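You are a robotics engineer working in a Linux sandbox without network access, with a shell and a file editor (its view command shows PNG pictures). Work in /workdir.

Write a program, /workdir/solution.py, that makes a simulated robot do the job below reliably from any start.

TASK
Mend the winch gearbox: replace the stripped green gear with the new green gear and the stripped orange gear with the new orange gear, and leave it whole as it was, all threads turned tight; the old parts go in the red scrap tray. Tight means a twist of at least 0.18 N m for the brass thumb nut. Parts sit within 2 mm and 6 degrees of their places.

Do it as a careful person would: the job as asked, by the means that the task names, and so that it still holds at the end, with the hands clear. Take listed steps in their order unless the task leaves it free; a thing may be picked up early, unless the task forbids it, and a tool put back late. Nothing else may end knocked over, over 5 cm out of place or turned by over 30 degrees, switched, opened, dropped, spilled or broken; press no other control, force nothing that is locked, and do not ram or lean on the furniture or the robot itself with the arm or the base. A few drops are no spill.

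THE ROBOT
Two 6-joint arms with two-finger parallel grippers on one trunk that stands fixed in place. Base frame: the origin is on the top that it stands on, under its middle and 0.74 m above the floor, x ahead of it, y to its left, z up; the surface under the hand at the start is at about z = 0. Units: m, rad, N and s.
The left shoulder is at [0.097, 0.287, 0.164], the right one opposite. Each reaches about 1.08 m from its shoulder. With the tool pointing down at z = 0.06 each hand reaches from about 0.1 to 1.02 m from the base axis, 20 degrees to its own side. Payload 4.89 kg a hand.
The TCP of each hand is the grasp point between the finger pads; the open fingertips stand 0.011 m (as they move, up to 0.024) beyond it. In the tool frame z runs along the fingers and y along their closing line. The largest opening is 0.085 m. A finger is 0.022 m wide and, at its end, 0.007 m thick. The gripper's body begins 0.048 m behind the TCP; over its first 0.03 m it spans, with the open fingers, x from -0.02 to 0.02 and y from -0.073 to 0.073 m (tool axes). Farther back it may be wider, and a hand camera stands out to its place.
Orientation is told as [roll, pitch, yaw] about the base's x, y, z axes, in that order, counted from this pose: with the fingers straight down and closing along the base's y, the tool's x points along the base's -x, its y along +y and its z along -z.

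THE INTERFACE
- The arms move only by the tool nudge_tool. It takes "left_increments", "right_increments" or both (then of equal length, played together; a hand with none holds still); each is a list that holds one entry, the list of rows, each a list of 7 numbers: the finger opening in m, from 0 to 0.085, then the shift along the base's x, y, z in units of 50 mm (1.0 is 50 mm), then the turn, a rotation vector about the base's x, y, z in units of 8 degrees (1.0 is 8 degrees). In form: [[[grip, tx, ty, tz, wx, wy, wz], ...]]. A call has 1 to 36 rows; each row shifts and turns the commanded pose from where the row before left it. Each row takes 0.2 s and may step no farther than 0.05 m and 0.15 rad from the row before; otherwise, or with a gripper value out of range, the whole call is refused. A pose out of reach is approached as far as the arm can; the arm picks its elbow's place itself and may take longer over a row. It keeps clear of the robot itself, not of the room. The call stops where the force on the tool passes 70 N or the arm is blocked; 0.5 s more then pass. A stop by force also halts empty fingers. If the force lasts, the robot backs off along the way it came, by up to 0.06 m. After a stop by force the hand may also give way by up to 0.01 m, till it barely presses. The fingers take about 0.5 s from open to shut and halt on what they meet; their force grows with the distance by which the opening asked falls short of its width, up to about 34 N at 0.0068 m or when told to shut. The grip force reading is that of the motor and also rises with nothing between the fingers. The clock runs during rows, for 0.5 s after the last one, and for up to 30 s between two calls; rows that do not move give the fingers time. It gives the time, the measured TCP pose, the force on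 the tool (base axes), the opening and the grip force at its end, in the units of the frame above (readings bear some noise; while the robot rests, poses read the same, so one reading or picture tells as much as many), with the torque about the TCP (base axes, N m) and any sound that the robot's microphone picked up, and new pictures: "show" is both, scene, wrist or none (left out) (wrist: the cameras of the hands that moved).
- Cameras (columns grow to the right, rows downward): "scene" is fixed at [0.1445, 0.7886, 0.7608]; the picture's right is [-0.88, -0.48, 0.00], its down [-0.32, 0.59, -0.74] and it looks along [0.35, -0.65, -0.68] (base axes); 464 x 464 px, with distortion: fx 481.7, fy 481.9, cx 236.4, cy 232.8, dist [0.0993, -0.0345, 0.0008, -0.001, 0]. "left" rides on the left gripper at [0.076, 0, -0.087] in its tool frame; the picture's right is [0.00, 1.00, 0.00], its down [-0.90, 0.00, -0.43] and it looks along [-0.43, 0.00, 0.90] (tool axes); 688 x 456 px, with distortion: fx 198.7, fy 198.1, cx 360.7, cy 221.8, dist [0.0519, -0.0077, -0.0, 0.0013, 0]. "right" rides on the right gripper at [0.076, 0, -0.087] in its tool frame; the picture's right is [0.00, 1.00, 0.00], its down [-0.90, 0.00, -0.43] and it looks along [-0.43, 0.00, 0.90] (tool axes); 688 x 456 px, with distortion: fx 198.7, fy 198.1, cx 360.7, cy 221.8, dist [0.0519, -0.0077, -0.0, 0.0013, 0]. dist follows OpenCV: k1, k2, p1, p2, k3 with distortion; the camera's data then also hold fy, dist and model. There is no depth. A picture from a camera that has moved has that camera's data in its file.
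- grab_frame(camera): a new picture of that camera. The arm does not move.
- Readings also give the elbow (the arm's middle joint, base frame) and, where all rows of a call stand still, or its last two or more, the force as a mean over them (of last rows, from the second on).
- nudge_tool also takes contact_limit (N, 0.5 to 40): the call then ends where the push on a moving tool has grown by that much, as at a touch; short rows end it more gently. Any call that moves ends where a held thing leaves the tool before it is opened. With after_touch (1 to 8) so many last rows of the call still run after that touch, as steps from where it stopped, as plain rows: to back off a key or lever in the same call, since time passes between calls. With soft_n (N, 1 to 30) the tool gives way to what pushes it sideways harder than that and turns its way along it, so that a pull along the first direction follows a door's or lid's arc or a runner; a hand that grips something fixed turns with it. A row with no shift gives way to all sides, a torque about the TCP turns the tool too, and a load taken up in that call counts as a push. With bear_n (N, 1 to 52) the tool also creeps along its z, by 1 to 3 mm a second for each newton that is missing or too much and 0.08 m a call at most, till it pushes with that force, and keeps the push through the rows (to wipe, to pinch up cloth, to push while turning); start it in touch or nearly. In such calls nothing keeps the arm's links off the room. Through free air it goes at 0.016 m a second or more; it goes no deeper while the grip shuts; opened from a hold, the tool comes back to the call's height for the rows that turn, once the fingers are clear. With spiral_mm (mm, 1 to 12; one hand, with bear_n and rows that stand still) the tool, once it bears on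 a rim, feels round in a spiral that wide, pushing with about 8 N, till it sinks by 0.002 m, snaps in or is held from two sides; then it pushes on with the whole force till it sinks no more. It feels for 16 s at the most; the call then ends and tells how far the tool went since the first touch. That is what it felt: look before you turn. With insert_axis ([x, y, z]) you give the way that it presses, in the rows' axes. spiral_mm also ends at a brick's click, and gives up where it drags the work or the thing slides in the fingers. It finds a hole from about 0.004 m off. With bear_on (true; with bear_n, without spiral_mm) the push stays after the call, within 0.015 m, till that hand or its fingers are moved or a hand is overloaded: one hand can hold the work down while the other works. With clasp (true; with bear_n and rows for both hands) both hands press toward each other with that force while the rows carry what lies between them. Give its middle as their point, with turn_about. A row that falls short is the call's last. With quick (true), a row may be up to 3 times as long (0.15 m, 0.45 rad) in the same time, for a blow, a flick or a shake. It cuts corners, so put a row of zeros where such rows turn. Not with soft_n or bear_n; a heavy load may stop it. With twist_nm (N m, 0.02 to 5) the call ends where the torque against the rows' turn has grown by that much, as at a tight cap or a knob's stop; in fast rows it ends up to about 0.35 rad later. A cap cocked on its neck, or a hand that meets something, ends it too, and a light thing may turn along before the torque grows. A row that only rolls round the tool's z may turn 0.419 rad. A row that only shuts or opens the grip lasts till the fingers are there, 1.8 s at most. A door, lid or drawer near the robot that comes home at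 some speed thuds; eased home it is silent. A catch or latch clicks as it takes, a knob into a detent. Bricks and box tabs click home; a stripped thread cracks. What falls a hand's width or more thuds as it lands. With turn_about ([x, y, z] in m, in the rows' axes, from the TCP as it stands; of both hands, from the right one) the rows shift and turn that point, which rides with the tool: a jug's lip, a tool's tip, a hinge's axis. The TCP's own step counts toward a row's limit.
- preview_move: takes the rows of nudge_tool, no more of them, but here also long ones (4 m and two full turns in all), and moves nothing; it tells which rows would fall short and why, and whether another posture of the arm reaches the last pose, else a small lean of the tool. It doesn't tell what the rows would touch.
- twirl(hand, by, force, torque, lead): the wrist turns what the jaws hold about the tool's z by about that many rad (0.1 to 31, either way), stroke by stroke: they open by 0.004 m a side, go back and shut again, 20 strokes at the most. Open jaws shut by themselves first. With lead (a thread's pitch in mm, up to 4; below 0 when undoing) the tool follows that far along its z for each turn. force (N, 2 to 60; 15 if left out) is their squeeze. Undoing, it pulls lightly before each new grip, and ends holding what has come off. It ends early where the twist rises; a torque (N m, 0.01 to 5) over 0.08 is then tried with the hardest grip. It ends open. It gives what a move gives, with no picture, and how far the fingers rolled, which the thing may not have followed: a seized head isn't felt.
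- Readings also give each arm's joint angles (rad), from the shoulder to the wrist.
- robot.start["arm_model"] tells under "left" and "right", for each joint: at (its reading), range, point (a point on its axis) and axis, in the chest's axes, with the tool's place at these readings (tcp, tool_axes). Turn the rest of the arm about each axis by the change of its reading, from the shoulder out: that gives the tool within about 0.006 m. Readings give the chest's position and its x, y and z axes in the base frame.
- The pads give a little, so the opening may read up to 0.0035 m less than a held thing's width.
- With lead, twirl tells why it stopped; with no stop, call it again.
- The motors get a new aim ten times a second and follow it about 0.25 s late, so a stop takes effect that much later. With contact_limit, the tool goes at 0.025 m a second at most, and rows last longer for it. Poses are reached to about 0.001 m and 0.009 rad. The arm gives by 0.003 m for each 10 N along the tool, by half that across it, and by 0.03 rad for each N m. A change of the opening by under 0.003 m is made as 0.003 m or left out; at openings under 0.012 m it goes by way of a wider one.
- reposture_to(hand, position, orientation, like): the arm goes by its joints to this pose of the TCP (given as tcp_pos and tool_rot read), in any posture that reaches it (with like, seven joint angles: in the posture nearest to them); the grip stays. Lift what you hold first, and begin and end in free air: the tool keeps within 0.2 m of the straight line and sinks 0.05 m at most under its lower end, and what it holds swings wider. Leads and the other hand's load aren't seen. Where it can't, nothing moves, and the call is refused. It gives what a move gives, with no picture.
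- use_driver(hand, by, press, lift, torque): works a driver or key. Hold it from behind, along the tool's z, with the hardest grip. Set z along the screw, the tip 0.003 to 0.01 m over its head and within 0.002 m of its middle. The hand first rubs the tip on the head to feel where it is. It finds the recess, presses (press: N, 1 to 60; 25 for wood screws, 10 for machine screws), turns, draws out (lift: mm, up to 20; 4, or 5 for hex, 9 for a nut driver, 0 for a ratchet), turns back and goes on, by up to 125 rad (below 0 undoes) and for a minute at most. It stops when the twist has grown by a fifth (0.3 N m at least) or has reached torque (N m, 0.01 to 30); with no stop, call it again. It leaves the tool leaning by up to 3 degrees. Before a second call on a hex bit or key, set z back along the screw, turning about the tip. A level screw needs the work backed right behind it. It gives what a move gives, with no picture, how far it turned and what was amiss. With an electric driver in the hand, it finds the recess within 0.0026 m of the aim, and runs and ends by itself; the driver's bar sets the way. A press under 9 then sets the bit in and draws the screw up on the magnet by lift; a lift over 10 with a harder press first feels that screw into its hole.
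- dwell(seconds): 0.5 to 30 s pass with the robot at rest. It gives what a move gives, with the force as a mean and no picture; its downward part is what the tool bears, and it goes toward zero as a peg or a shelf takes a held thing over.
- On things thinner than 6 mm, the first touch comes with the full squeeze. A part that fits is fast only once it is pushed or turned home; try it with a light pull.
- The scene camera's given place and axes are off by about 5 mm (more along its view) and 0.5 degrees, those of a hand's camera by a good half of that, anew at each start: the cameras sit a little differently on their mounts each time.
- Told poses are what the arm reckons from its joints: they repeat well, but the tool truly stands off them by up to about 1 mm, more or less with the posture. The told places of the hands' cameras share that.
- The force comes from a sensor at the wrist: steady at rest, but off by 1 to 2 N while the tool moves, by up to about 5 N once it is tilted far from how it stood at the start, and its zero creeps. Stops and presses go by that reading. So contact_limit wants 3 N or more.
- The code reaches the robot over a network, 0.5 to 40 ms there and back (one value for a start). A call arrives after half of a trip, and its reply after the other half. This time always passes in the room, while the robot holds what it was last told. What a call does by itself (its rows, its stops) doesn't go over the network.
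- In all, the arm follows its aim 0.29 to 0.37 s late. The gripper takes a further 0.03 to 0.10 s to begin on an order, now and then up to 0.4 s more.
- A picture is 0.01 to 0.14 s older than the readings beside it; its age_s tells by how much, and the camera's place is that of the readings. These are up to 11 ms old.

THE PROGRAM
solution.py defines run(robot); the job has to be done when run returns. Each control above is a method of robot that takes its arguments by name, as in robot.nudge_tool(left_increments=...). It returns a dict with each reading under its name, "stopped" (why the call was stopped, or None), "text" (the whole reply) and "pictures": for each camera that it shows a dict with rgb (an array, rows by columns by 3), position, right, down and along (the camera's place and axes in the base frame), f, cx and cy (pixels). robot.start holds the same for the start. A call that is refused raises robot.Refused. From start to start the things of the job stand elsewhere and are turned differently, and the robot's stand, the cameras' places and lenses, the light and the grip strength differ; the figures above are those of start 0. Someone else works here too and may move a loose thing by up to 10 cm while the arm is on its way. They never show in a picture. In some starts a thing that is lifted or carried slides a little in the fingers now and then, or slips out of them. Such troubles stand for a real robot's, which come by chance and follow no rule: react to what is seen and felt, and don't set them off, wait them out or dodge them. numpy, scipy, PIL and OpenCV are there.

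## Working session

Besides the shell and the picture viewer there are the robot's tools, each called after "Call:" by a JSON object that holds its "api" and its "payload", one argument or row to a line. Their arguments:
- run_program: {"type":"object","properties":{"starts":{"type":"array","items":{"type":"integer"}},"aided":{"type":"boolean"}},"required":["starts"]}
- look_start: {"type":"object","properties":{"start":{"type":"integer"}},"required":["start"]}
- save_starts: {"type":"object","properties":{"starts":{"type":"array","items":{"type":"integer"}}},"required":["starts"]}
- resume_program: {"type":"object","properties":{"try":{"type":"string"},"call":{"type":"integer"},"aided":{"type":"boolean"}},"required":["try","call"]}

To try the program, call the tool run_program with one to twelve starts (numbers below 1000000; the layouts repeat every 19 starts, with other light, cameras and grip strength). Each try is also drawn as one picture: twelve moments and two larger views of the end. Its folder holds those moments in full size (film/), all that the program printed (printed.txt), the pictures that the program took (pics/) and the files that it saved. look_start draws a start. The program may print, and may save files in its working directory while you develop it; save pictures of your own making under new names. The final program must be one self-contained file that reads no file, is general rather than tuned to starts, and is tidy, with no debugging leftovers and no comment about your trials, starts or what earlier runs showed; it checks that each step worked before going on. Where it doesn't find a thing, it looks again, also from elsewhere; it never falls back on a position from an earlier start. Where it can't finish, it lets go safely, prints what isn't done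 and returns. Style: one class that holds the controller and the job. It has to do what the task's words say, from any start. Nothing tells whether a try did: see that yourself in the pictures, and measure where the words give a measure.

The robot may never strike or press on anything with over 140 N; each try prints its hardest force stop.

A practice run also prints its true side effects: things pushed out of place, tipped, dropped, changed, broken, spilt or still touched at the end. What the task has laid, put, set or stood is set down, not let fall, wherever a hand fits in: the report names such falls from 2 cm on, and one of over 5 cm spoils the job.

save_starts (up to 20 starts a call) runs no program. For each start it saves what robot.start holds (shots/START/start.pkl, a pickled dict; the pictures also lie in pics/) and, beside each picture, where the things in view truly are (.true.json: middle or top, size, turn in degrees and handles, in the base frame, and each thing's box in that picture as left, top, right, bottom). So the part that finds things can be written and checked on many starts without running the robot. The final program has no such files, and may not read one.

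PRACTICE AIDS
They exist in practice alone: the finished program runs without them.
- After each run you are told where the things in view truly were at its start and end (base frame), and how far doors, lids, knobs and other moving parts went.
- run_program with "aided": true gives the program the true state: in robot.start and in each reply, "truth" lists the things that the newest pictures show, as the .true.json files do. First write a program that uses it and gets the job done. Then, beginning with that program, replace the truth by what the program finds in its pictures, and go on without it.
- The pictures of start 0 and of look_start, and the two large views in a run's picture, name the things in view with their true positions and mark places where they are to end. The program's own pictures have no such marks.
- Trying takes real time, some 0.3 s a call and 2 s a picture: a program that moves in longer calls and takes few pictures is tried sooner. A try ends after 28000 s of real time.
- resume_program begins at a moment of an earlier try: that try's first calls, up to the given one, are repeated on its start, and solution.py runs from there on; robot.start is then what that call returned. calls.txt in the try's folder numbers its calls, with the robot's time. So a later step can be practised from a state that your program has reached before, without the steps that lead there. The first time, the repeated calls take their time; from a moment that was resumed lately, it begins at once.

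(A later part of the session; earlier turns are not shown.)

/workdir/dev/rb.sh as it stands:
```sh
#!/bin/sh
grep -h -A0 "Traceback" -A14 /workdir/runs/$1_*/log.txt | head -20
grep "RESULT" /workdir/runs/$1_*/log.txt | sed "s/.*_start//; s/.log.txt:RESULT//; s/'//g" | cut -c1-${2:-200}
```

```bash
cd /workdir; sed -n 800,1170p dev/main.py; cat dev/rec.py
```

```text
        rise = floor + 0.0015 - apply(hand, hand_body(part.width))[:, 2].min()
        return self.unwound(pose_of(hand) + at(z=max(rise, 0)))

    def rim_grips(self, wheel):
        """The hand's poses on the rim of an overturned round part, first those that can turn it the farthest."""
        rim = wheel.body[np.hypot(*wheel.body.T[:2]) > wheel.half[0] - 0.001]
        middle = apply(frame(wheel.pose), rim.mean(0))
        leaning = np.arctan2(-wheel.pose[3], wheel.pose[4])
        aside = sorted(range(-90, 90, 15), key=abs) if np.sin(tilt(wheel.pose)) < 0.2 else [0]
        grips = []
        for way, limit, back in ((0, LEANS[1], -LEANS[0]), (np.pi, LEANS[0], LEANS[1])):
            for share in (1.0, 0.7, 0.4, 0.0):
                for turn in np.radians(aside):
                    hand = (frame(at(*middle, leaning + way + turn)) @ frame([0, 0, 0, 0, share * limit, 0])
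                            @ frame(at(z=-finger_tip(wheel.width) - 0.006)))
                    grips.append((min(abs(share * limit) + back, tilt(wheel.pose)), -share, self.raised(hand, wheel)))
        return [grip for *_, grip in sorted(grips, key=lambda grip: grip[:2], reverse=True)]

    def choose_grip(self, part, grips, opening):
        """The least crowded of the grips that are in reach and have not failed yet, or None."""
        def crowding(grip):
            return sum(self.clearance(grip, opening, margin, without=part) <= 0 for margin in (0.015, 0.005, 0, -0.004))

        for grip in sorted(grips, key=crowding):
            failed = any(distance(grip, other) < 0.005 and angle_between(grip, other) < 0.4 for other in self.failed_grips)
            if not failed and self.clearance(grip, opening, 0, without=part) > -0.04 and self.reachable(grip):
                return grip
        return None

    def go_round(self, part, grip):
        """Lowers the open fingers to either side of the part."""
        if self.move(grip + at(z=0.02), contact_limit=8) or self.touch(grip[2] - self.aim[2]):
            self.failed_grips.append(grip)
            self.move(self.aim + at(z=0.03))
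            raise InterruptedError(f"the fingers met something on their way down to {part.name}")

    def close_on(self, part, grip):
        self.set_grip(0.0)
        if abs(self.read("opening") - part.width) > 0.003:
            part.pose = None
            self.set_grip(part.width + 0.018)
            self.move(self.aim + at(z=0.03))
            raise InterruptedError(f"the fingers did not get hold of {part.name}")
        hand = np.r_[grip[:2], self.tool()[2], grip[3:]]
        self.held, part.grasp = part, pose_of(np.linalg.inv(frame(hand)) @ frame(part.pose))

    def take(self, part, grip):
        self.go_round(part, grip)
        self.close_on(part, grip)

    def let_go(self):
        part, self.held = self.held, None
        part.pose = self.carried(part) * [1, 1, 1, 0, 0, 1]
        self.set_grip(part.width + 0.018)
        self.move(self.aim + at(z=0.04))

    def pick_up(self, part):
        """Takes a loose part after a close look at it; where it has moved a little, that only corrects its pose."""
        grip = self.choose_grip(part, self.usual_grips(part), part.width + 0.02)
        if grip is None:
            return self.fetch(part)
        self.travel(grip + at(z=0.045), part.width + 0.02)
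        expected = part.pose
        if not self.measure(self.look(), part):
            part.pose = None
            raise InterruptedError(f"{part.name} is no longer where it stood")
        if distance(part.pose, expected) < 0.01:
            turn = grip[5] - (expected if part.kind == "bar" else part.pose)[5]
            self.take(part, self.holding(part, part.pose, turn))
            self.move(self.aim + at(z=0.02), step=0.02)

    def take_overturned(self, part):
        """Takes a round part by its rim, or the bar by its edges or faces; the hand then holds a stand-in for it."""
        stand_in = copy(part)
        if part.kind == "bar":
            matrix = frame(part.pose) @ frame(at(z=BAR_HALF[2]))
            roll = np.arctan2(matrix[2, 1], matrix[2, 2])
            level, quarters = matrix @ frame([0, 0, 0, -roll, 0, 0]), round(roll / (np.pi / 2))
            stand_in.width, span = (0.0045, 0.005 + 0.03 * abs(np.cos(roll))) if quarters % 2 else (0.03, 0.03)
            grips = [self.raised(level @ frame(at(x, 0, -finger_tip(stand_in.width) - 0.002, turn)), stand_in)
                     for x in (0, -0.025) for turn in (0, np.pi)]
            stand_in.pose = pose_of(level @ frame([0, 0, 0, quarters * np.pi / 2, 0, 0]) @ frame(at(z=-BAR_HALF[2])))
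        else:
            stand_in.width = span = 2 * part.half[0]
            grips = self.rim_grips(stand_in)
        grip = self.choose_grip(part, grips, span + 0.02)
        if grip is None:
            return self.fetch(part)
        self.travel(grip + at(z=0.06), span + 0.02)
        part.pose = None
        self.take(stand_in, grip)
        self.move(self.aim + at(z=0.02), step=0.02)

    def turn_up(self, part):
        """Sets the overturned part down as nearly upright as the hand can lean, and sees how it then lies."""
        stand_in, grasp = self.held, frame(self.held.grasp)
        ends = ([-SIDE_LEAN, 0], [SIDE_LEAN, 0]) if part.kind == "bar" else np.outer(LEANS, [0, 1])
        lean = min((frame([0, 0, 0, *lean, 0]) for lean in np.linspace(*ends, 31)), key=lambda lean: tilt(pose_of(lean @ grasp)))
        lean[2, 3] = 0.001 - apply(lean, hand_body(stand_in.width, stand_in))[:, 2].min()
        self.put_aside(stand_in, lean @ self.squared_grasp(stand_in), rooms=(0.1, 0.06, 0.025))
        self.move(self.aim + at(z=0.03))
        self.examine(part, stand_in.pose)

    def fetch(self, part):
        """Has the right hand lay a part where the left one reaches it."""
        if self.hand == "right":
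            raise RuntimeError(f"neither hand can get at {part.name}")
        self.change_to("right")
        self.transfer(part, self.lay_aside)
        self.change_to("left")

    def lift_off(self, part):
        """Draws a part off its pin."""
        if part.kind == "nut":
            self.unscrew(part)
        else:
            self.take(part, self.holding(part, part.pose))
        if self.touch(part.pin_top + 0.004 - self.carried(part)[2], force=10):
            self.touch(part.pose[2] - self.carried(part)[2])
            self.let_go()
            raise InterruptedError(f"{part.name} did not come off")

    def transfer(self, part, put):
        """Takes the part from wherever it is and puts it somewhere, starting anew where that goes wrong."""
        for _ in range(16):
            try:
                if self.held is part:
                    return put(part)
                if self.held:
                    self.turn_up(part)
                    continue
                if self.on_pin(part):
                    self.measure_on_pin(part)
                if part.pose is None:
                    self.locate(part)
                if self.on_pin(part):
                    self.lift_off(part)
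                elif self.overturned(part, part.pose):
                    self.take_overturned(part)
                else:
                    self.pick_up(part)
            except InterruptedError as trouble:
                print(f"Trying again: {trouble}.")
        raise RuntimeError(f"{part.name} could not be moved")

    def set_down(self, part, pose):
        """Lowers the held part until it touches; lets go and says so if that is at the pose's height."""
        self.travel(self.carrying(part, pose + at(z=0.03)))
        self.touch(-0.04, force=4)
        if self.carried(part)[2] > pose[2] + 0.006:
            self.move(self.aim + at(z=0.03), step=0.02)
            return False
        self.let_go()
        part.pose[2] = pose[2]
        return True

    def free_spots(self, part, lying, room):
        """Poses for the held part on the bare table, with some room around and within reach, the nearest first."""
        here = self.carried(part)
        places = grid(np.arange(0.15, 0.55, 0.01), np.arange(-0.3, 0.5, 0.01)).reshape(-1, 3)
        for place in sorted(places, key=lambda place: distance(place, here)):
            pose = pose_of(frame(at(*place, self.seat(part)[5])) @ lying)
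            grip, points = self.carrying(part, pose), apply(frame(pose), part.body) * [1, 1, 0]
            if (all(distance(grip, FEET[hand]) > FOOT_ROOM + 0.02 for hand in ("left", self.hand))
                    and all(distance(pose, taken) > 0.05 for taken in self.taken_spots)
                    and not self.ground(points, room).any()
                    and self.clearance(grip, part.width + 0.02, 0.015) > 0
                    and self.shows(self.overview, points[None], "wood").mean() > 0.9
                    and self.reachable(grip)):
                yield pose

    def put_aside(self, part, lying=np.eye(4), rooms=(0.025,)):
        pose = next((pose for room in rooms for pose in self.free_spots(part, lying, room)), None)
        if pose is None:
            raise RuntimeError(f"there is no room to lay {part.name} aside")
        if not self.set_down(part, pose):
            self.taken_spots.append(pose)
            raise InterruptedError(f"something lies where {part.name} was to be laid")

    def lay_aside(self, part):
        self.inspect(part)
        self.put_aside(part)
        self.measure(self.look(), part)

    def free_slots(self, part):
        """Places in the tray's own frame that are empty and in reach, the nearest to the arm first."""
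        x, y = TRAY_HALF - 0.014 - part.half
        slots = grid(np.linspace(-x, x, 9), np.linspace(-y, y, 3), TRAY_FLOOR).reshape(-1, 3)
        for slot in sorted(slots, key=lambda slot: distance(apply(frame(self.tray), slot), FEET[self.hand])):
            pose = at(*apply(frame(self.tray), slot), self.seat(part)[5])
            if all(distance(slot, taken) > 0.058 for taken in self.taken_slots) and self.reachable(self.carrying(part, pose)):
                yield slot, pose

    def scrap(self, part):
        """Sets the held part down in the tray."""
        for _ in range(4):
            slot, pose = next(self.free_slots(part), (None, None))
            if slot is None:
                raise RuntimeError("there is no room within reach in the tray")
            self.travel(self.carrying(part, pose + at(z=0.045)))
            if not self.find_tray(self.look()) and not any(self.find_tray(view) for view in self.look_out()):
                raise RuntimeError("the tray was not found")
            if distance(apply(frame(self.tray), slot), pose) < 0.02:
                break
        stands = self.set_down(part, at(*apply(frame(self.tray), slot), pose[5]))
        self.taken_slots.append(slot)
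        if not stands:
            raise InterruptedError(f"something lies where {part.name} was to go")

    def fit_on(self, part):
        """Puts the held part on its pin, brings it home and checks that it is."""
        start = at(spin=STROKE / 2 * (part.kind == "nut"))
        self.travel(self.carrying(part, self.seat(part, part.pin_top + 0.01) + start))
        self.inspect(part)
        self.move(self.carrying(part, self.seat(part, part.pin_top + 0.004) + start))
        self.slide_down(part, THREAD_TOP if part.kind == "nut" else part.seat[2])
        if part.kind == "nut":
            self.screw_on(part)
        else:
            self.let_go()
        if not self.at_home(part):
            raise InterruptedError(f"{part.name} is not in its place")

    def slide_down(self, part, foot):
        """Feels the held part down its pin to a height, turning a gear until its teeth mesh."""
        way, idle_twist, height = 1, self.read("moment")[2], np.inf
        for attempt in range(14):
            self.touch(foot - 0.002 - self.carried(part)[2], force=6)
            before, height = height, self.carried(part)[2]
            if height < foot + (0.004 if height > before - 0.0005 else 0.0015):
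                return
            if height > part.pin_top - 0.002:
                if attempt >= 2:
                    break
                if part.kind != "bar":
                    self.move(self.aim, self.aim, bear_n=6, spiral_mm=3)
                    continue
            meshing = part.kind == "gear" and height < foot + 0.01
            self.move(self.aim + at(spin=0.04 * way * meshing), self.aim + at(spin=0.04 * way * meshing), bear_n=5)
            if way * (self.read("moment")[2] - idle_twist) < -0.05:
                way = -way
        self.touch(part.pin_top + 0.01 - self.carried(part)[2], force=15)
        raise InterruptedError(f"{part.name} did not go down its pin")

    # ---- Threads ----

    def nut_grip(self, nut, foot, turn):
        return self.holding(nut, self.seat(nut, np.clip(foot, nut.seat[2], THREAD_TOP)), turn)

    def wind(self, nut, start, end):
        """Turns the nut stroke by stroke from one height toward another; downward, only until it resists."""
        way, loose = np.sign(end - start), nut.width + 0.006
        squeeze = 0.0 if way > 0 else nut.width - 0.005
        idle = self.read("moment")[2]
        for foot in np.arange(start, end, way * STROKE_RISE):
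            begin = self.nut_grip(nut, foot, -way * STROKE / 2)
            back = [(self.aim, loose), (np.r_[begin[:5], self.aim[5]], loose), (begin, loose), (begin, squeeze)]
            if self.play(back, turn=0.4) or self.move(self.aim + way * at(z=STROKE_RISE, spin=STROKE), turn=0.4):
                self.set_grip(loose)
                self.move(self.aim + at(z=0.03))
                raise InterruptedError(f"the fingers met something at {nut.name}")
            if way < 0 and self.read("moment")[2] - idle > 0.08:
                break
        self.set_grip(loose)

    def unscrew(self, nut):
        """Winds the nut to the end of its thread and takes hold of it."""
        self.go_round(nut, self.nut_grip(nut, nut.pose[2], 0))
        self.wind(nut, nut.pose[2], THREAD_TOP + 0.0005)
        nut.pose = self.seat(nut, THREAD_TOP)
        grip = self.nut_grip(nut, THREAD_TOP, 0)
        self.move(grip)
        self.close_on(nut, grip)

    def screw_on(self, nut):
        """Starts the held nut on its thread, winds it down and tightens it."""
        self.move(self.carrying(nut, self.seat(nut, self.carried(nut)[2]) - at(spin=STROKE / 2)), turn=0.18, bear_n=5)
        self.held, nut.pose = None, self.seat(nut, THREAD_TOP)
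        self.set_grip(nut.width + 0.006)
        self.wind(nut, THREAD_TOP - STROKE_RISE, nut.seat[2] - 0.001)
        self.move(self.aim + at(z=0.03))
        if not self.at_home(nut):
            raise InterruptedError(f"{nut.name} did not run down its thread")
        self.tighten(nut)

    def tighten(self, nut):
        """Turns the nut on in small steps, with the hardest grip, until the wrist feels enough twist."""
        grip, most = self.nut_grip(nut, nut.seat[2], STROKE / 2), 0.0
        self.move(grip + at(z=0.02))
        for _ in range(4):
            self.move(grip)
            idle = self.read("moment")[2]
            self.set_grip(0.0)
            while most < WANTED_TWIST and self.aim[5] > grip[5] - STROKE:
                self.move(self.aim + at(spin=-0.025))
                most = max(most, self.read("moment")[2] - idle)
            self.set_grip(nut.width + 0.006)
            if most >= ENOUGH_TWIST:
                self.move(self.aim + at(z=0.03))
                return
        raise RuntimeError(f"{nut.name} took a twist of only {most:.2f} N m")

    # ---- The job ----

    def survey(self):
        """Clears the arms off the work, calibrates the left camera and finds all that the job needs."""
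        for hand in SIDES:
            self.take_hand(hand)
            self.move(np.r_[self.aim[:2], LOOKOUTS[0][2:3], self.aim[3:]])
        if self.move(*self.swing()):
            raise RuntimeError("the right arm is blocked")
        self.take_hand("left")
        self.overview = self.first_look()
        self.wall = TABLE[self.shows(self.overview, TABLE, "wood").mean(1) > 0.1, 0, 0].max()
        self.gearbox = frame(self.calibrate(self.overview, CLOSED_GEARBOX))
        for part in (*self.nuts, self.bar, self.blue, *self.old_gears):
            part.pose = self.seat(part)
        self.find_leaflet(self.overview)
        if not self.find_tray(self.overview) and not any(self.find_tray(view) for view in self.look_out()):
            raise RuntimeError("the tray was not found")
        for gear in self.new_gears:
            gear.pose = next(self.spots(self.overview, gear), None)
            if gear.pose is None and not self.search(gear):
                raise RuntimeError(f"{gear.name} was not found")

    def check(self):
        """Looks the finished work over from above."""
        view = next(self.look_out())
        self.find_tray(view)
        for gear in self.old_gears:
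            if not any(self.in_tray(pose) for pose in self.spots(view, gear)):
                print(f"{gear.name} is not seen in the tray")

    def withdraw(self):
        """Sets down what is still held and lifts the hand clear."""
        try:
            if self.held:
                self.transfer(self.held, self.lay_aside)
            self.move(self.aim + at(z=0.05))
            self.travel(LOOKOUTS[0], WIDE_OPEN)
        except (InterruptedError, RuntimeError, self.robot.Refused) as trouble:
            print(f"The hand could not be taken clear: {trouble}.")

    def steps(self):
        moves = [("take off", part, self.lay_aside) for part in (*self.nuts, self.bar, self.blue)]
        moves += [("scrap", gear, self.scrap) for gear in self.old_gears]
        moves += [("fit", part, self.fit_on) for part in (*self.new_gears, self.blue, self.bar, *self.nuts)]
        return [("find the things", self.survey, ()),
                *((f"{verb} {part.name}", self.transfer, (part, put)) for verb, part, put in moves),
                ("check the work", self.check, ())]

    def run(self):
        steps = self.steps()
        for number, (_, action, arguments) in enumerate(steps):
            try:
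                action(*arguments)
            except (InterruptedError, RuntimeError, self.robot.Refused) as trouble:
                print(f"Stopped: {trouble}. Not done: {', '.join(step[0] for step in steps[number:])}.")
                self.withdraw()
                return
        print("The gearbox is mended.")


def run(robot):
    GearboxMender(robot).run()


# ======== DEV RECORDER (not part of the final program) ========
import pickle as _pk, traceback as _tb, time as _time
np.set_printoptions(precision=4, suppress=True, linewidth=250)
_LOG = open('log.txt', 'w')
def _log(*a): _LOG.write(" ".join(map(str, a)) + "\n"); _LOG.flush()
def _p(p): return 'None' if p is None else '[%.1f %.1f %.1f | %.1f %.1f %.1f]' % (*(np.asarray(p[:3]) * 1e3), *np.degrees(p[3:6]))
class _Rob:
    def __init__(s, r): s.r = r; s.start = r.start; s.Refused = r.Refused; s.n = 0; s.truth = {}; s.stops = 0; s.clock = 0
    def __getattr__(s, name):
        f = getattr(s.r, name)
        def call(**k):
            s.n += 1
            try: r = f(**k)
            except s.Refused as e: _log('REFUSED', name, e, k); raise
            if name == 'preview_move':
                if 'every row is in reach' not in r: _log('  #%d preview NO' % s.n, r['text'][:200].replace('\n', ' '))
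                return r
            if name == 'grab_frame':
                s.lastpic = r
                for t in r.get('truth', []):
                    key = t['name']; c = t.get('centre') or t.get('top')
                    if 'maze' in key.lower(): continue
                    val = (c, t.get('yaw'), t.get('tilt'), t.get('foot_top_z'))
                    old = s.truth.setdefault(key, [])
                    if val not in old[-2:] or (val != old[-1] and 'nut' not in key): old.append(val); _log('      T', key, *val)
                return r
            h = 'left' if 'left_increments' in k or k.get('hand') == 'left' else 'right'
            rows = k.get(h + '_increments', [[]])[0]; s.clock = r['clock']
            extra = {a: b for a, b in r.items() if not (a.startswith(('left_', 'right_', 'chest', 'stopped')) or a in ('text', 'clock', 'pictures', 'truth') or 'joints allow' in a)}
            _log('  #%d t=%.1f' % (s.n, r['clock']), h[0], 'n%d' % len(rows), ' '.join('%s=%s' % (a[:6], b) for a, b in k.items() if 'incre' not in a), _p(np.r_[r[h + '_tcp_pos'], r[h + '_tool_rot']]), 'F', r[h + '_contact_force'], 'Mz', r[h + '_moment'][2], 'op', r[h + '_opening'], r[h + '_grasp_force'], 'STOP ' + r['stopped'][:120] if r['stopped'] else '', extra or '')
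            return r
        return call
class _Dev(GearboxMender):
    nv = 0
    def look(s):
        v = super().look(); s.nv += 1
        _log('    VIEW %d' % s.nv)
        _pk.dump(dict(lens=v.lens, hand=v.hand, opening=v.opening, mount=v.camera.mount, white=v.camera.white, truth=s.robot.lastpic.get('truth'), which=s.hand, gearbox=s.gearbox, leaflet=s.leaflet, tray=s.tray, held=s.held and s.held.name, parts={p.name: (p.pose, p.grasp) for p in s.parts}), open('v%03d.pkl' % s.nv, 'wb'))
        return v
    def play(s, w, *a, **k):
        r = super().play(w, *a, **k); m = s.tool() - w[-1][0]
        if not r and 'bear_n' not in k: s.misses.append((s.robot.n, *m, *s.read('contact_force'), s.robot.stops))
        else: s.robot.stops += 1
        return r
    misses = []
    def scan(s, *a, **k):
        t = _time.process_time(); r = super().scan(*a, **k); _log('      scan n%d %.2f' % (len(a[1]), r[0]), _p(r[1]), 'cpu %.1f' % (_time.process_time() - t)); return r
    def fit(s, *a, **k):
        r = super().fit(*a, **k); _log('      fit n%d %.2f' % (len(a[1]), r[0]), _p(r[1])); return r
    def fit_body(s, *a, **k):
        t = _time.process_time(); r = super().fit_body(*a, **k); _log('      fit_body %.2f' % r[0], _p(r[1]), 'tilt %.0f' % (np.degrees(tilt(r[1])) if r[1] is not None else -1), 'cpu %.1f' % (_time.process_time() - t)); return r
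    def fit_bar(s, *a, **k):
        t = _time.process_time(); r = super().fit_bar(*a, **k); _log('      fit_bar %.2f' % r[0], _p(r[1]), 'tilt %.0f' % np.degrees(tilt(r[1])), 'cpu %.1f' % (_time.process_time() - t)); return r
def _wrap(name):
    f = getattr(GearboxMender, name)
    def g(s, *a, **k):
        _log('>', name, *[getattr(x, 'name', getattr(x, '__name__', None)) or (_p(x) if np.shape(x) == (6,) else x if isinstance(x, (str, float)) else '') for x in a], '(call %d)' % s.robot.n)
        try: r = f(s, *a, **k)
        except (InterruptedError, RuntimeError) as e: _log('<!', name, repr(e)); raise
        if name in ('examine', 'inspect', 'measure_on_pin', 'measure'):
            p = [x for x in a if hasattr(x, 'grasp')][0]; _log('<', name, r if isinstance(r, (bool, np.bool_)) else '', _p(p.grasp if name == 'inspect' else p.pose))
        return r
    g.__name__ = name
    setattr(_Dev, name, g)
for _n in 'survey calibrate change_to find_tray locate examine take_overturned turn_up search measure measure_on_pin inspect close_on let_go pick_up fetch lift_off transfer set_down lay_aside scrap fit_on slide_down unscrew screw_on tighten check withdraw'.split() + globals().get('_MORE', []):
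    if hasattr(GearboxMender, _n): _wrap(_n)
def run(robot):
    r = _Rob(robot)
    try: _Dev(r).run()
    except Exception: _log(_tb.format_exc()); print(_tb.format_exc()[-1500:])
    np.save('misses.npy', np.array(_Dev.misses))
    print('clock', r.clock, 'calls', r.n)
```

```bash
cd /workdir; cat dev/main.py dev/rec.py dev/x_bar2.py > solution.py; python3 -m py_compile solution.py && echo ok
```

```text
ok
```

Call:
{"api": "run_program", "payload": {
  "starts": [133,134,135,136,137,138],
  "aided": true
}}

```text
start 133: the program ran to its end; ended at 437 s after 242 calls; force stops 0; side effects: none; picture: runs/025_start133/film.png
truly, at the start (base frame, m): bearing bar middle [0.33, 0.084, 0.076], turned -90.0 degrees; green gear middle [0.217, 0.138, 0.017], turned -49.0 degrees; orange gear middle [0.426, 0.102, 0.013], turned 177.0 degrees; blue gear middle [0.33, 0.035, 0.057], turned -90.0 degrees; brass thumb nut middle [0.33, 0.174, 0.078], turned -90.0 degrees; brass thumb nut middle [0.33, -0.005, 0.078], turned -90.0 degrees; stripped green gear middle [0.332, 0.108, 0.048], turned -90.0 degrees; stripped orange gear middle [0.332, 0.072, 0.053], turned -90.0 degrees; red scrap tray inside top [0.31, -0.2, 0.004], turned -90.0 degrees; gearbox leaflet middle [0.611, 0.098, 0.133], turned -94.0 degrees; red scrap tray middle [0.31, -0.2, 0.015], turned -90.0 degrees
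truly, at the end (base frame, m): bearing bar middle [0.26, 0.092, 0.019], turned -81.0 degrees; green gear middle [0.209, 0.136, 0.017], turned -49.0 degrees; orange gear middle [0.426, 0.102, 0.013], turned 177.0 degrees; blue gear middle [0.33, 0.035, 0.057], turned -90.0 degrees; brass thumb nut middle [0.33, 0.239, 0.008], turned 104.0 degrees; brass thumb nut middle [0.4, -0.071, 0.008], turned 108.0 degrees; stripped green gear middle [0.332, 0.108, 0.048], turned -90.0 degrees; stripped orange gear middle [0.332, 0.072, 0.053], turned -90.0 degrees; gearbox leaflet middle [0.611, 0.098, 0.133], turned -94.0 degrees; red scrap tray middle [0.31, -0.2, 0.015], turned -90.0 degrees

start 134: the program ran to its end; ended at 581 s after 321 calls; force stops 0; side effects: gb lid is still touched; picture: runs/025_start134/film.png
truly, at the start (base frame, m): bearing bar middle [0.33, 0.034, 0.076], turned -90.0 degrees; green gear middle [0.46, 0.278, 0.017], turned -10.0 degrees; orange gear middle [0.298, 0.226, 0.013], turned -39.0 degrees; blue gear middle [0.33, -0.015, 0.057], turned -90.0 degrees; brass thumb nut middle [0.33, 0.124, 0.078], turned -90.0 degrees; brass thumb nut middle [0.33, -0.055, 0.078], turned -90.0 degrees; stripped green gear middle [0.332, 0.058, 0.048], turned -90.0 degrees; stripped orange gear middle [0.332, 0.022, 0.053], turned -90.0 degrees; red scrap tray inside top [0.31, -0.25, 0.004], turned -90.0 degrees; gearbox leaflet middle [0.575, -0.082, 0.133], turned -105.0 degrees; red scrap tray middle [0.31, -0.25, 0.015], turned -90.0 degrees
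truly, at the end (base frame, m): bearing bar middle [0.541, 0.327, 0.036], turned -90.0 degrees; green gear middle [0.46, 0.278, 0.017], turned -10.0 degrees; orange gear middle [0.298, 0.226, 0.013], turned -39.0 degrees; blue gear middle [0.33, -0.015, 0.057], turned -90.0 degrees; brass thumb nut middle [0.37, 0.2, 0.008], turned 103.0 degrees; brass thumb nut middle [0.4, -0.121, 0.008], turned 105.0 degrees; stripped green gear middle [0.332, 0.058, 0.048], turned -90.0 degrees; stripped orange gear middle [0.332, 0.022, 0.053], turned -90.0 degrees; red scrap tray inside top [0.31, -0.25, 0.004], turned -90.0 degrees; gearbox leaflet middle [0.575, -0.082, 0.133], turned -105.0 degrees

start 135: the program ran to its end; ended at 504 s after 276 calls; force stops 0; side effects: gb lid is still touched; picture: runs/025_start135/film.png
truly, at the start (base frame, m): bearing bar middle [0.28, -0.065, 0.076], turned -90.0 degrees; green gear middle [0.114, 0.109, 0.017], turned -139.0 degrees; orange gear middle [0.309, 0.168, 0.013], turned -45.0 degrees; blue gear middle [0.28, -0.114, 0.057], turned -90.0 degrees; brass thumb nut middle [0.28, 0.024, 0.078], turned -90.0 degrees; brass thumb nut middle [0.28, -0.155, 0.078], turned -90.0 degrees; stripped green gear middle [0.282, -0.042, 0.048], turned -90.0 degrees; stripped orange gear middle [0.282, -0.078, 0.053], turned -90.0 degrees; red scrap tray inside top [0.26, -0.35, 0.004], turned -90.0 degrees; gearbox leaflet middle [0.542, -0.154, 0.133], turned -99.0 degrees; red scrap tray middle [0.26, -0.35, 0.015], turned -90.0 degrees
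truly, at the end (base frame, m): bearing bar middle [0.418, 0.247, 0.037], turned -89.0 degrees; green gear middle [0.114, 0.109, 0.017], turned -139.0 degrees; orange gear middle [0.309, 0.168, 0.013], turned -45.0 degrees; blue gear middle [0.28, -0.114, 0.057], turned -90.0 degrees; brass thumb nut middle [0.28, 0.088, 0.008], turned 100.0 degrees; brass thumb nut middle [0.35, -0.221, 0.008], turned 100.0 degrees; stripped green gear middle [0.282, -0.042, 0.048], turned -90.0 degrees; stripped orange gear middle [0.283, -0.078, 0.053], turned -90.0 degrees; red scrap tray inside top [0.26, -0.35, 0.004], turned -90.0 degrees; gearbox leaflet middle [0.542, -0.154, 0.133], turned -99.0 degrees

start 136: the program ran to its end; ended at 1057 s after 605 calls; force stops 0; side effects: none; picture: runs/025_start136/film.png
truly, at the start (base frame, m): bearing bar middle [0.28, -0.065, 0.076], turned -90.0 degrees; orange gear middle [0.145, 0.278, 0.013], turned 69.0 degrees; blue gear middle [0.28, -0.114, 0.057], turned -90.0 degrees; brass thumb nut middle [0.28, 0.024, 0.078], turned -90.0 degrees; brass thumb nut middle [0.28, -0.155, 0.078], turned -90.0 degrees; stripped green gear middle [0.282, -0.042, 0.048], turned -90.0 degrees; stripped orange gear middle [0.282, -0.078, 0.053], turned -90.0 degrees; red scrap tray inside top [0.26, -0.35, 0.004], turned -90.0 degrees; gearbox leaflet middle [0.456, -0.085, 0.133], turned -91.0 degrees
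truly, at the end (base frame, m): bearing bar middle [0.154, -0.063, 0.015], turned -85.0 degrees; green gear middle [0.117, 0.025, 0.017], turned 102.0 degrees; orange gear middle [0.145, 0.278, 0.013], turned 69.0 degrees; blue gear middle [0.28, -0.114, 0.057], turned -90.0 degrees; brass thumb nut middle [0.28, 0.091, 0.008], turned 105.0 degrees; brass thumb nut middle [0.37, 0.43, 0.008], turned 20.0 degrees; stripped green gear middle [0.282, -0.042, 0.048], turned -90.0 degrees; stripped orange gear middle [0.282, -0.078, 0.053], turned -90.0 degrees; gearbox leaflet middle [0.456, -0.085, 0.133], turned -91.0 degrees; red scrap tray middle [0.26, -0.35, 0.015], turned -90.0 degrees

start 137: the program ran to its end; ended at 742 s after 435 calls; force stops 0; side effects: none; picture: runs/025_start137/film.png
truly, at the start (base frame, m): bearing bar middle [0.28, 0.035, 0.076], turned -90.0 degrees; green gear middle [0.116, 0.068, 0.017], turned -127.0 degrees; orange gear middle [0.369, 0.349, 0.013], turned -59.0 degrees; blue gear middle [0.28, -0.014, 0.057], turned -90.0 degrees; brass thumb nut middle [0.28, 0.124, 0.078], turned -90.0 degrees; brass thumb nut middle [0.28, -0.055, 0.078], turned -90.0 degrees; stripped green gear middle [0.282, 0.058, 0.048], turned -90.0 degrees; stripped orange gear middle [0.282, 0.022, 0.053], turned -90.0 degrees; red scrap tray inside top [0.26, -0.25, 0.004], turned -90.0 degrees; gearbox leaflet middle [0.479, 0.025, 0.133], turned -78.0 degrees; red scrap tray middle [0.26, -0.25, 0.015], turned -90.0 degrees
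truly, at the end (base frame, m): bearing bar middle [0.367, 0.031, 0.006], turned -82.0 degrees; green gear middle [0.116, 0.068, 0.017], turned -127.0 degrees; orange gear middle [0.369, 0.349, 0.013], turned -59.0 degrees; blue gear middle [0.28, -0.015, 0.057], turned -91.0 degrees; brass thumb nut middle [0.28, 0.189, 0.008], turned 91.0 degrees; brass thumb nut middle [0.351, -0.12, 0.008], turned 106.0 degrees; stripped green gear middle [0.282, 0.058, 0.048], turned -90.0 degrees; stripped orange gear middle [0.283, 0.022, 0.053], turned -90.0 degrees; red scrap tray inside top [0.26, -0.25, 0.004], turned -90.0 degrees; red scrap tray middle [0.26, -0.25, 0.015], turned -90.0 degrees; gearbox leaflet middle [0.482, 0.026, 0.133], turned -79.0 degrees

start 138: the program ran to its end; ended at 585 s after 339 calls; force stops 0; side effects: gb lid is still touched; picture: runs/025_start138/film.png
truly, at the start (base frame, m): bearing bar middle [0.33, -0.016, 0.076], turned -90.0 degrees; green gear middle [0.443, 0.024, 0.017], turned 53.0 degrees; orange gear middle [0.374, 0.192, 0.013], turned 92.0 degrees; blue gear middle [0.33, -0.065, 0.057], turned -90.0 degrees; brass thumb nut middle [0.33, 0.074, 0.078], turned -90.0 degrees; brass thumb nut middle [0.33, -0.105, 0.078], turned -90.0 degrees; stripped green gear middle [0.332, 0.008, 0.048], turned -90.0 degrees; stripped orange gear middle [0.332, -0.028, 0.053], turned -90.0 degrees; red scrap tray inside top [0.31, -0.3, 0.004], turned -90.0 degrees; gearbox leaflet middle [0.603, 0.027, 0.133], turned -87.0 degrees; red scrap tray middle [0.31, -0.3, 0.015], turned -90.0 degrees
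truly, at the end (base frame, m): bearing bar middle [0.396, -0.018, 0.034], turned -100.0 degrees; green gear middle [0.456, 0.024, 0.017], turned 53.0 degrees; orange gear middle [0.374, 0.192, 0.013], turned 92.0 degrees; blue gear middle [0.33, -0.065, 0.057], turned -90.0 degrees; brass thumb nut middle [0.3, 0.149, 0.008], turned 102.0 degrees; brass thumb nut middle [0.4, -0.17, 0.008], turned 109.0 degrees; stripped green gear middle [0.332, 0.008, 0.048], turned -90.0 degrees; stripped orange gear middle [0.332, -0.028, 0.053], turned -90.0 degrees; red scrap tray inside top [0.31, -0.3, 0.004], turned -90.0 degrees; gearbox leaflet middle [0.603, 0.027, 0.133], turned -87.0 degrees; red scrap tray middle [0.31, -0.3, 0.015], turned -90.0 degrees
```

```bash
cd /workdir; dev/rb.sh 025; cat dev/ev.sh; cat dev/seg.sh
```

```text
133 FAIL view 14 call 184 [ 7. 70.] y-81.0 t16 z[0.0, 0.037] [16]:18 neither hand can get at the bearing bar
134 ok view 14 call 184 +36 [  5. -70.] y-95.0 t0 z[0.0, 0.02] [0]:5
134 FAIL view 24 call 236 [-11. -81.] y-100.0 t174 z[-0.015, 0.027] [174]:174 the bearing bar could not be moved
135 FAIL view 14 call 184 [ 3. 62.] y-111.0 t163 z[-0.014, 0.063] [163]:162 the bearing bar could not be moved
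136 FAIL view 28 call 285 [  3. 126.] y-85.0 t4 z[0.0, 0.029] [4]:0 [4]:0 [4]:0 [4]:0 [4]:0 [4]:0 [4]:0 [4]:0 [4]:0 [4]:0 [4]:0 [4]:0 [4]:0 [4]:0 [4]:0 [4]:0 the bearing bar could not be moved
137 ok view 14 call 184 +32 [-12. -71.] y-87.0 t0 z[0.0, 0.02] [0]:0
137 ok view 23 call 232 +33 [  8. 104.] y-79.0 t0 z[0.0, 0.02] [0]:0
137 FAIL view 32 call 281 [ -4. -87.] y-82.0 t174 z[-0.015, 0.027] [174]:NO [174]:NO [174]:NO [174]:NO [174]:NO [174]:NO [174]:NO neither hand can get at the bearing bar
138 ok view 14 call 184 +36 [-20. -89.] y-87.0 t18 z[0.0, 0.028] [18]:19
138 FAIL view 24 call 236 [ -3. -68.] y-100.0 t121 z[-0.008, 0.028] [121]:NO [121]:NO [121]:129 there is no room to lay the bearing bar aside
#!/bin/sh
grep -B${3:-12} -A${4:-12} -m${5:-1} "$2" runs/$1/log.txt | cut -c1-${6:-170}
#!/bin/sh
# seg.sh RUN from to [pattern]
awk -v a=$2 -v b=$3 '/^  #[0-9]+ /{n=substr($1,2)+0} n>=a&&n<=b' /workdir/runs/$1/log.txt | grep "${4:-^[<>]\|fit_body\|STOP}" | sed 's/ *STOP stopped in row/ STOP/; s/(left hand): //' | cut -c1-${5:-140} | uniq
```

```bash
cd /workdir; dev/seg.sh 025_start133 184 242 '^[<>]\|fit_ba\|STOP\|NO\|T bear' 200 | head -70
```

```text
> measure_on_pin the bearing bar (call 185)
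< measure_on_pin False None
> search the bearing bar (call 188)
> examine the bearing bar [265.5 90.4 0.0 | 0.0 0.0 0.0] (call 191)
      fit_bar 0.66 [262.8 89.2 7.3 | -2.2 -4.0 99.6] tilt 5 cpu 0.6
< examine True [262.7 92.0 8.4 | 0.3 -17.7 99.6]
> pick_up the bearing bar (call 207)
> measure  the bearing bar (call 211)
< measure True [262.9 92.5 8.5 | -0.7 -15.3 99.6]
  #213 t=383.2 l n7 contac=5 [246.9 140.3 40.7 | -15.0 3.2 99.3] F [-0.7, -0.3, 1.3] Mz 0.03 op 0.0317 0.0 STOP 7 the force on the tool changed by as much as was asked; the commanded pose now lies on 
<! pick_up InterruptedError('the fingers met something on their way down to the bearing bar')
> pick_up the bearing bar (call 214)
> measure  the bearing bar (call 218)
< measure True [262.9 92.2 8.1 | 0.4 -15.3 99.7]
  #220 t=395.2 l n7 contac=5 [246.9 139.6 37.7 | 15.0 -2.1 -80.8] F [-0.7, -0.4, 1.6] Mz 0.04 op 0.0317 0.1 STOP 7 the force on the tool changed by as much as was asked; the commanded pose now lies on
<! pick_up InterruptedError('the fingers met something on their way down to the bearing bar')
> pick_up the bearing bar (call 221)
> fetch the bearing bar (call 221)
> change_to right (call 221)
> calibrate   (call 227)
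> transfer the bearing bar lay_aside (call 242)
> pick_up the bearing bar (call 242)
> fetch the bearing bar (call 242)
<! fetch RuntimeError('neither hand can get at the bearing bar')
<! pick_up RuntimeError('neither hand can get at the bearing bar')
<! transfer RuntimeError('neither hand can get at the bearing bar')
<! fetch RuntimeError('neither hand can get at the bearing bar')
<! pick_up RuntimeError('neither hand can get at the bearing bar')
<! transfer RuntimeError('neither hand can get at the bearing bar')
```

```bash
cd /workdir; dev/seg.sh 025_start134 236 321 '^[<>]\|fit_ba\|STOP\|NO\|T bear' 200 | head -70
```

```text
> measure_on_pin the bearing bar (call 237)
< measure_on_pin False None
> search the bearing bar (call 240)
> examine the bearing bar [413.2 27.4 0.0 | 0.0 0.0 0.0] (call 243)
      fit_bar 0.74 [413.2 25.7 15.6 | -171.2 -33.3 -57.6] tilt 174 cpu 0.5
< examine True [413.2 25.7 15.6 | -171.2 -33.3 -57.6]
> take_overturned the bearing bar (call 255)
> close_on the bearing bar [412.8 24.0 34.4 | 5.1 -0.9 79.5] (call 259)
> turn_up the bearing bar (call 261)
> set_down the bearing bar [190.0 30.0 5.3 | -0.0 -0.0 90.1] (call 262)
  #264 t=464.8 l n14 contac=4 [189.7 29.1 37.3 | 0.3 0.1 90.2] F [0.3, -0.3, -0.8] Mz -0.01 op 0.03 39.4 STOP 8 the force on the tool changed by as much as was asked; the commanded pose now lies on th
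<! turn_up InterruptedError('something lies where the bearing bar was to be laid')
> turn_up the bearing bar (call 265)
> set_down the bearing bar [160.0 -10.0 5.3 | -0.0 -0.0 90.1] (call 266)
  #268 t=471.8 l n14 contac=4 [159.5 -9.9 36.8 | -0.1 -0.2 90.3] F [0.5, -0.1, -0.8] Mz 0.0 op 0.03 39.5 STOP 8 the force on the tool changed by as much as was asked; the commanded pose now lies on th
<! turn_up InterruptedError('something lies where the bearing bar was to be laid')
> turn_up the bearing bar (call 269)
> set_down the bearing bar [160.0 -60.0 5.3 | -0.0 -0.0 90.1] (call 270)
  #272 t=478.9 l n14 contac=4 [160.4 -60.4 36.1 | 0.0 0.0 89.8] F [1.2, -0.4, -1.8] Mz 0.01 op 0.03 40.2 STOP 8 the force on the tool changed by as much as was asked; the commanded pose now lies on th
<! turn_up InterruptedError('something lies where the bearing bar was to be laid')
> turn_up the bearing bar (call 273)
> set_down the bearing bar [160.0 -110.0 5.3 | -0.0 -0.0 90.1] (call 274)
  #276 t=486.1 l n14 contac=4 [160.4 -110.0 36.0 | 0.0 0.0 89.8] F [0.3, -0.4, -0.8] Mz -0.01 op 0.03 39.6 STOP 9 the force on the tool changed by as much as was asked; the commanded pose now lies on 
<! turn_up InterruptedError('something lies where the bearing bar was to be laid')
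> turn_up the bearing bar (call 277)
> set_down the bearing bar [160.0 -160.0 5.3 | -0.0 -0.0 90.1] (call 278)
  #280 t=493.3 l n14 contac=4 [159.6 -160.2 35.5 | 0.0 0.0 90.3] F [0.0, -0.1, -0.7] Mz -0.01 op 0.03 39.9 STOP 9 the force on the tool changed by as much as was asked; the commanded pose now lies on 
<! turn_up InterruptedError('something lies where the bearing bar was to be laid')
> turn_up the bearing bar (call 281)
> set_down the bearing bar [150.0 60.0 5.3 | -0.0 -0.0 90.1] (call 282)
  #284 t=503.6 l n14 contac=4 [150.4 59.6 35.0 | 0.0 0.0 90.3] F [0.5, -0.2, -0.9] Mz 0.02 op 0.03 39.2 STOP 9 the force on the tool changed by as much as was asked; the commanded pose now lies on the
<! turn_up InterruptedError('something lies where the bearing bar was to be laid')
> turn_up the bearing bar (call 285)
> set_down the bearing bar [190.0 90.0 5.3 | -0.0 -0.0 90.1] (call 286)
  #288 t=510.7 l n14 contac=4 [190.1 90.0 34.1 | 0.0 0.1 90.3] F [0.8, -0.3, -0.9] Mz -0.03 op 0.03 40.2 STOP 9 the force on the tool changed by as much as was asked; the commanded pose now lies on th
<! turn_up InterruptedError('something lies where the bearing bar was to be laid')
> turn_up the bearing bar (call 289)
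> set_down the bearing bar [160.0 130.0 5.3 | -0.0 -0.0 90.1] (call 290)
  #292 t=517.9 l n14 contac=4 [160.3 129.8 34.0 | 0.1 0.0 89.8] F [0.6, 0.1, -0.1] Mz 0.02 op 0.03 39.4 STOP 9 the force on the tool changed by as much as was asked; the commanded pose now lies on the
<! turn_up InterruptedError('something lies where the bearing bar was to be laid')
> turn_up the bearing bar (call 293)
> set_down the bearing bar [360.0 470.0 5.3 | -0.0 -0.0 90.1] (call 294)
  #296 t=532.2 l n14 contac=4 [360.1 470.0 33.8 | -0.2 0.0 90.3] F [0.8, 0.0, -0.3] Mz -0.01 op 0.03 39.2 STOP 9 the force on the tool changed by as much as was asked; the commanded pose now lies on t
<! turn_up InterruptedError('something lies where the bearing bar was to be laid')
> turn_up the bearing bar (call 297)
> set_down the bearing bar [410.0 470.0 5.3 | -0.0 -0.0 90.1] (call 298)
  #300 t=539.2 l n14 contac=4 [410.2 469.7 33.7 | 0.0 0.0 89.8] F [1.1, -0.2, -0.4] Mz -0.03 op 0.03 39.9 STOP 9 the force on the tool changed by as much as was asked; the commanded pose now lies on t
<! turn_up InterruptedError('something lies where the bearing bar was to be laid')
> turn_up the bearing bar (call 301)
> set_down the bearing bar [460.0 470.0 5.3 | -0.0 -0.0 90.1] (call 302)
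  #304 t=546.5 l n14 contac=4 [460.5 469.9 33.9 | -0.1 -0.1 90.3] F [0.3, 0.4, 0.0] Mz -0.02 op 0.03 39.6 STOP 9 the force on the tool changed by as much as was asked; the commanded pose now lies on t
<! turn_up InterruptedError('something lies where the bearing bar was to be laid')
> turn_up the bearing bar (call 305)
> set_down the bearing bar [510.0 470.0 5.3 | -0.0 -0.0 90.1] (call 306)
  #308 t=553.6 l n14 contac=4 [509.5 469.9 33.9 | 0.1 -0.1 90.3] F [0.8, -0.2, -0.7] Mz 0.01 op 0.03 39.6 STOP 9 the force on the tool changed by as much as was asked; the commanded pose now lies on t
<! turn_up InterruptedError('something lies where the bearing bar was to be laid')
> turn_up the bearing bar (call 309)
> set_down the bearing bar [540.0 430.0 5.3 | -0.0 -0.0 90.1] (call 310)
  #312 t=562.5 l n14 contac=4 [540.5 429.8 33.7 | 0.0 0.2 89.8] F [0.6, -0.3, -0.1] Mz -0.01 op 0.03 39.3 STOP 9 the force on the tool changed by as much as was asked; the commanded pose now lies on t
<! turn_up InterruptedError('something lies where the bearing bar was to be laid')
> turn_up the bearing bar (call 313)
> set_down the bearing bar [540.0 380.0 5.3 | -0.0 -0.0 90.1] (call 314)
  #316 t=571.5 l n14 contac=4 [539.9 381.0 33.8 | 0.0 0.2 89.8] F [0.4, -0.6, 0.1] Mz -0.01 op 0.03 39.7 STOP 9 the force on the tool changed by as much as was asked; the commanded pose now lies on th
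<! turn_up InterruptedError('something lies where the bearing bar was to be laid')
> turn_up the bearing bar (call 317)
> set_down the bearing bar [540.0 330.0 5.3 | -0.0 -0.0 90.1] (call 318)
  #320 t=580.5 l n14 contac=4 [540.3 329.5 33.7 | -0.1 -0.2 90.4] F [0.4, 0.1, 0.0] Mz 0.0 op 0.03 39.8 STOP 9 the force on the tool changed by as much as was asked; the commanded pose now lies on the
<! turn_up InterruptedError('something lies where the bearing bar was to be laid')
<! transfer RuntimeError('the bearing bar could not be moved')
```

```bash
cd /workdir; dev/seg.sh 025_start136 285 345 '^[<>]\|fit_ba\|STOP\|NO\|T bear\|fit n\|scan\|VIEW' 170 | head -60
```

```text
> measure_on_pin the bearing bar (call 286)
    VIEW 29
      scan n80 -0.12 [280.1 -65.5 66.0 | 0.0 0.0 90.1] cpu 0.0
      fit n160 0.09 [280.1 -65.5 62.8 | 0.0 0.0 90.1]
      fit n160 0.15 [279.3 -65.6 62.3 | 0.0 0.0 90.4]
< measure_on_pin False None
> search the bearing bar (call 289)
    VIEW 30
> examine the bearing bar [154.3 -60.4 0.0 | 0.0 0.0 0.0] (call 292)
    VIEW 31
    VIEW 32
      fit_bar 0.72 [153.6 -64.8 4.0 | -1.7 15.0 96.5] tilt 15 cpu 0.4
      fit n160 0.63 [150.9 -63.2 0.0 | 0.0 0.0 96.4]
< examine True [150.9 -63.2 0.0 | 0.0 0.0 96.4]
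> pick_up the bearing bar (call 300)
    VIEW 33
> measure  the bearing bar (call 305)
      scan n80 0.87 [153.9 -59.2 0.0 | 0.0 0.0 95.4] cpu 0.1
      fit n160 0.44 [154.2 -61.0 0.0 | 0.0 0.0 94.8]
< measure False [150.9 -63.2 0.0 | 0.0 0.0 96.4]
<! pick_up InterruptedError('the bearing bar is no longer where it stood')
> locate the bearing bar (call 305)
> measure_on_pin the bearing bar (call 306)
    VIEW 34
      scan n80 -0.11 [280.1 -65.5 65.0 | 0.0 0.0 90.1] cpu 0.0
      fit n160 0.11 [280.1 -65.5 62.6 | 0.0 0.0 90.1]
      fit n160 0.15 [280.0 -65.7 61.9 | 0.0 0.0 90.8]
< measure_on_pin False None
> search the bearing bar (call 309)
    VIEW 35
> examine the bearing bar [153.8 -60.5 0.0 | 0.0 0.0 0.0] (call 312)
    VIEW 36
    VIEW 37
      fit_bar 0.73 [154.3 -61.0 5.3 | -2.0 19.3 96.3] tilt 19 cpu 0.5
      fit n160 0.67 [150.9 -63.0 0.0 | 0.0 0.0 96.3]
< examine True [150.9 -63.0 0.0 | 0.0 0.0 96.3]
> pick_up the bearing bar (call 320)
    VIEW 38
> measure  the bearing bar (call 325)
      scan n80 0.87 [153.9 -59.0 0.0 | 0.0 0.0 95.3] cpu 0.1
      fit n160 0.45 [154.4 -60.1 0.0 | 0.0 0.0 94.8]
< measure False [150.9 -63.0 0.0 | 0.0 0.0 96.3]
<! pick_up InterruptedError('the bearing bar is no longer where it stood')
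> locate the bearing bar (call 325)
> measure_on_pin the bearing bar (call 326)
    VIEW 39
      scan n80 -0.09 [280.1 -65.5 65.0 | 0.0 0.0 90.1] cpu 0.0
      fit n160 0.14 [280.1 -65.5 63.0 | 0.0 0.0 90.1]
      fit n160 0.14 [279.4 -65.5 62.3 | 0.0 0.0 90.4]
< measure_on_pin False None
> search the bearing bar (call 329)
    VIEW 40
> examine the bearing bar [154.0 -60.5 0.0 | 0.0 0.0 0.0] (call 332)
    VIEW 41
    VIEW 42
      fit_bar 0.73 [153.3 -62.0 4.3 | -2.0 16.3 97.0] tilt 16 cpu 0.4
      fit n160 0.66 [151.0 -63.1 0.0 | 0.0 0.0 96.3]
< examine True [151.0 -63.1 0.0 | 0.0 0.0 96.3]
> pick_up the bearing bar (call 340)
    VIEW 43
```

```bash
cd /workdir; dev/seg.sh 025_start137 281 435 '^[<>]\|fit_ba\|STOP\|T bear\|VIEW' 170 | head -60; echo; dev/seg.sh 025_start138 236 340 '^[<>]\|fit_ba\|STOP\|T bear\|VIEW' 170 | head -60
```

```text
> measure_on_pin the bearing bar (call 282)
    VIEW 33
< measure_on_pin False None
> search the bearing bar (call 285)
    VIEW 34
> examine the bearing bar [362.7 4.2 0.0 | 0.0 0.0 0.0] (call 288)
    VIEW 35
    VIEW 36
      fit_bar 0.10 [361.6 16.1 14.2 | 12.2 -130.9 95.3] tilt 131 cpu 0.9
< examine False None
    VIEW 37
> examine the bearing bar [231.3 -7.8 0.0 | 0.0 0.0 0.0] (call 299)
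    VIEW 38
    VIEW 39
    VIEW 40
    VIEW 41
      fit_bar 0.10 [233.0 46.8 15.0 | -5.6 -125.1 -92.6] tilt 125 cpu 1.0
< examine False None
    VIEW 42
    VIEW 43
> examine the bearing bar [233.8 63.7 0.0 | 0.0 0.0 0.0] (call 323)
    VIEW 44
    VIEW 45
    VIEW 46
      fit_bar -0.01 [292.5 99.0 34.6 | -66.6 -66.6 -143.7] tilt 94 cpu 1.1
< examine False None
    VIEW 47
> examine the bearing bar [365.6 -14.8 0.0 | 0.0 0.0 0.0] (call 341)
    VIEW 48
    VIEW 49
      fit_bar 0.10 [361.0 22.1 14.4 | 11.2 -129.9 94.9] tilt 130 cpu 0.6
< examine False None
    VIEW 50
> examine the bearing bar [353.5 52.4 0.0 | 0.0 0.0 0.0] (call 352)
    VIEW 51
    VIEW 52
      fit_bar 0.09 [359.9 28.9 14.8 | 11.7 -129.3 95.3] tilt 130 cpu 0.7
< examine False None
> fetch the bearing bar (call 360)
> change_to right (call 360)
    VIEW 53
> calibrate   (call 366)
    VIEW 54
    VIEW 55
    VIEW 56
    VIEW 57
    VIEW 58
> transfer the bearing bar lay_aside (call 381)
> locate the bearing bar (call 381)
> measure_on_pin the bearing bar (call 382)
    VIEW 59
< measure_on_pin False None
> search the bearing bar (call 385)
    VIEW 60
    VIEW 61
    VIEW 62
    VIEW 63
> examine the bearing bar [235.3 67.1 0.0 | 0.0 0.0 0.0] (call 397)
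    VIEW 64
    VIEW 65

> measure_on_pin the bearing bar (call 237)
    VIEW 25
< measure_on_pin False None
> search the bearing bar (call 240)
    VIEW 26
> examine the bearing bar [402.3 -11.4 0.0 | 0.0 0.0 0.0] (call 243)
    VIEW 27
    VIEW 28
    VIEW 29
    VIEW 30
      fit_bar 0.06 [403.3 -26.1 16.5 | -22.9 -126.3 79.7] tilt 128 cpu 1.2
< examine False None
    VIEW 31
    VIEW 32
    VIEW 33
    VIEW 34
> examine the bearing bar [279.0 -29.3 0.0 | 0.0 0.0 0.0] (call 271)
    VIEW 35
    VIEW 36
    VIEW 37
      fit_bar -0.04 [220.4 -93.7 57.3 | 61.9 63.0 22.7] tilt 88 cpu 0.6
< examine False None
    VIEW 38
> fetch the bearing bar (call 289)
> change_to right (call 289)
    VIEW 39
> calibrate   (call 295)
    VIEW 40
    VIEW 41
    VIEW 42
    VIEW 43
    VIEW 44
> transfer the bearing bar lay_aside (call 310)
> locate the bearing bar (call 310)
> measure_on_pin the bearing bar (call 311)
    VIEW 45
< measure_on_pin False None
> search the bearing bar (call 314)
    VIEW 46
> examine the bearing bar [403.8 -11.1 0.0 | 0.0 0.0 0.0] (call 317)
    VIEW 47
    VIEW 48
    VIEW 49
    VIEW 50
      fit_bar 0.18 [404.0 -21.7 16.9 | -21.9 -127.0 80.7] tilt 129 cpu 0.7
< examine True [404.0 -21.7 16.9 | -21.9 -127.0 80.7]
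> take_overturned the bearing bar (call 333)
> close_on the bearing bar [402.3 -21.3 37.2 | -0.3 0.1 80.0] (call 337)
> turn_up the bearing bar (call 339)
<! turn_up RuntimeError('there is no room to lay the bearing bar aside')
<! transfer RuntimeError('there is no room to lay the bearing bar aside')
<! fetch RuntimeError('there is no room to lay the bearing bar aside')
<! locate RuntimeError('there is no room to lay the bearing bar aside')
<! transfer RuntimeError('there is no room to lay the bearing bar aside')
```

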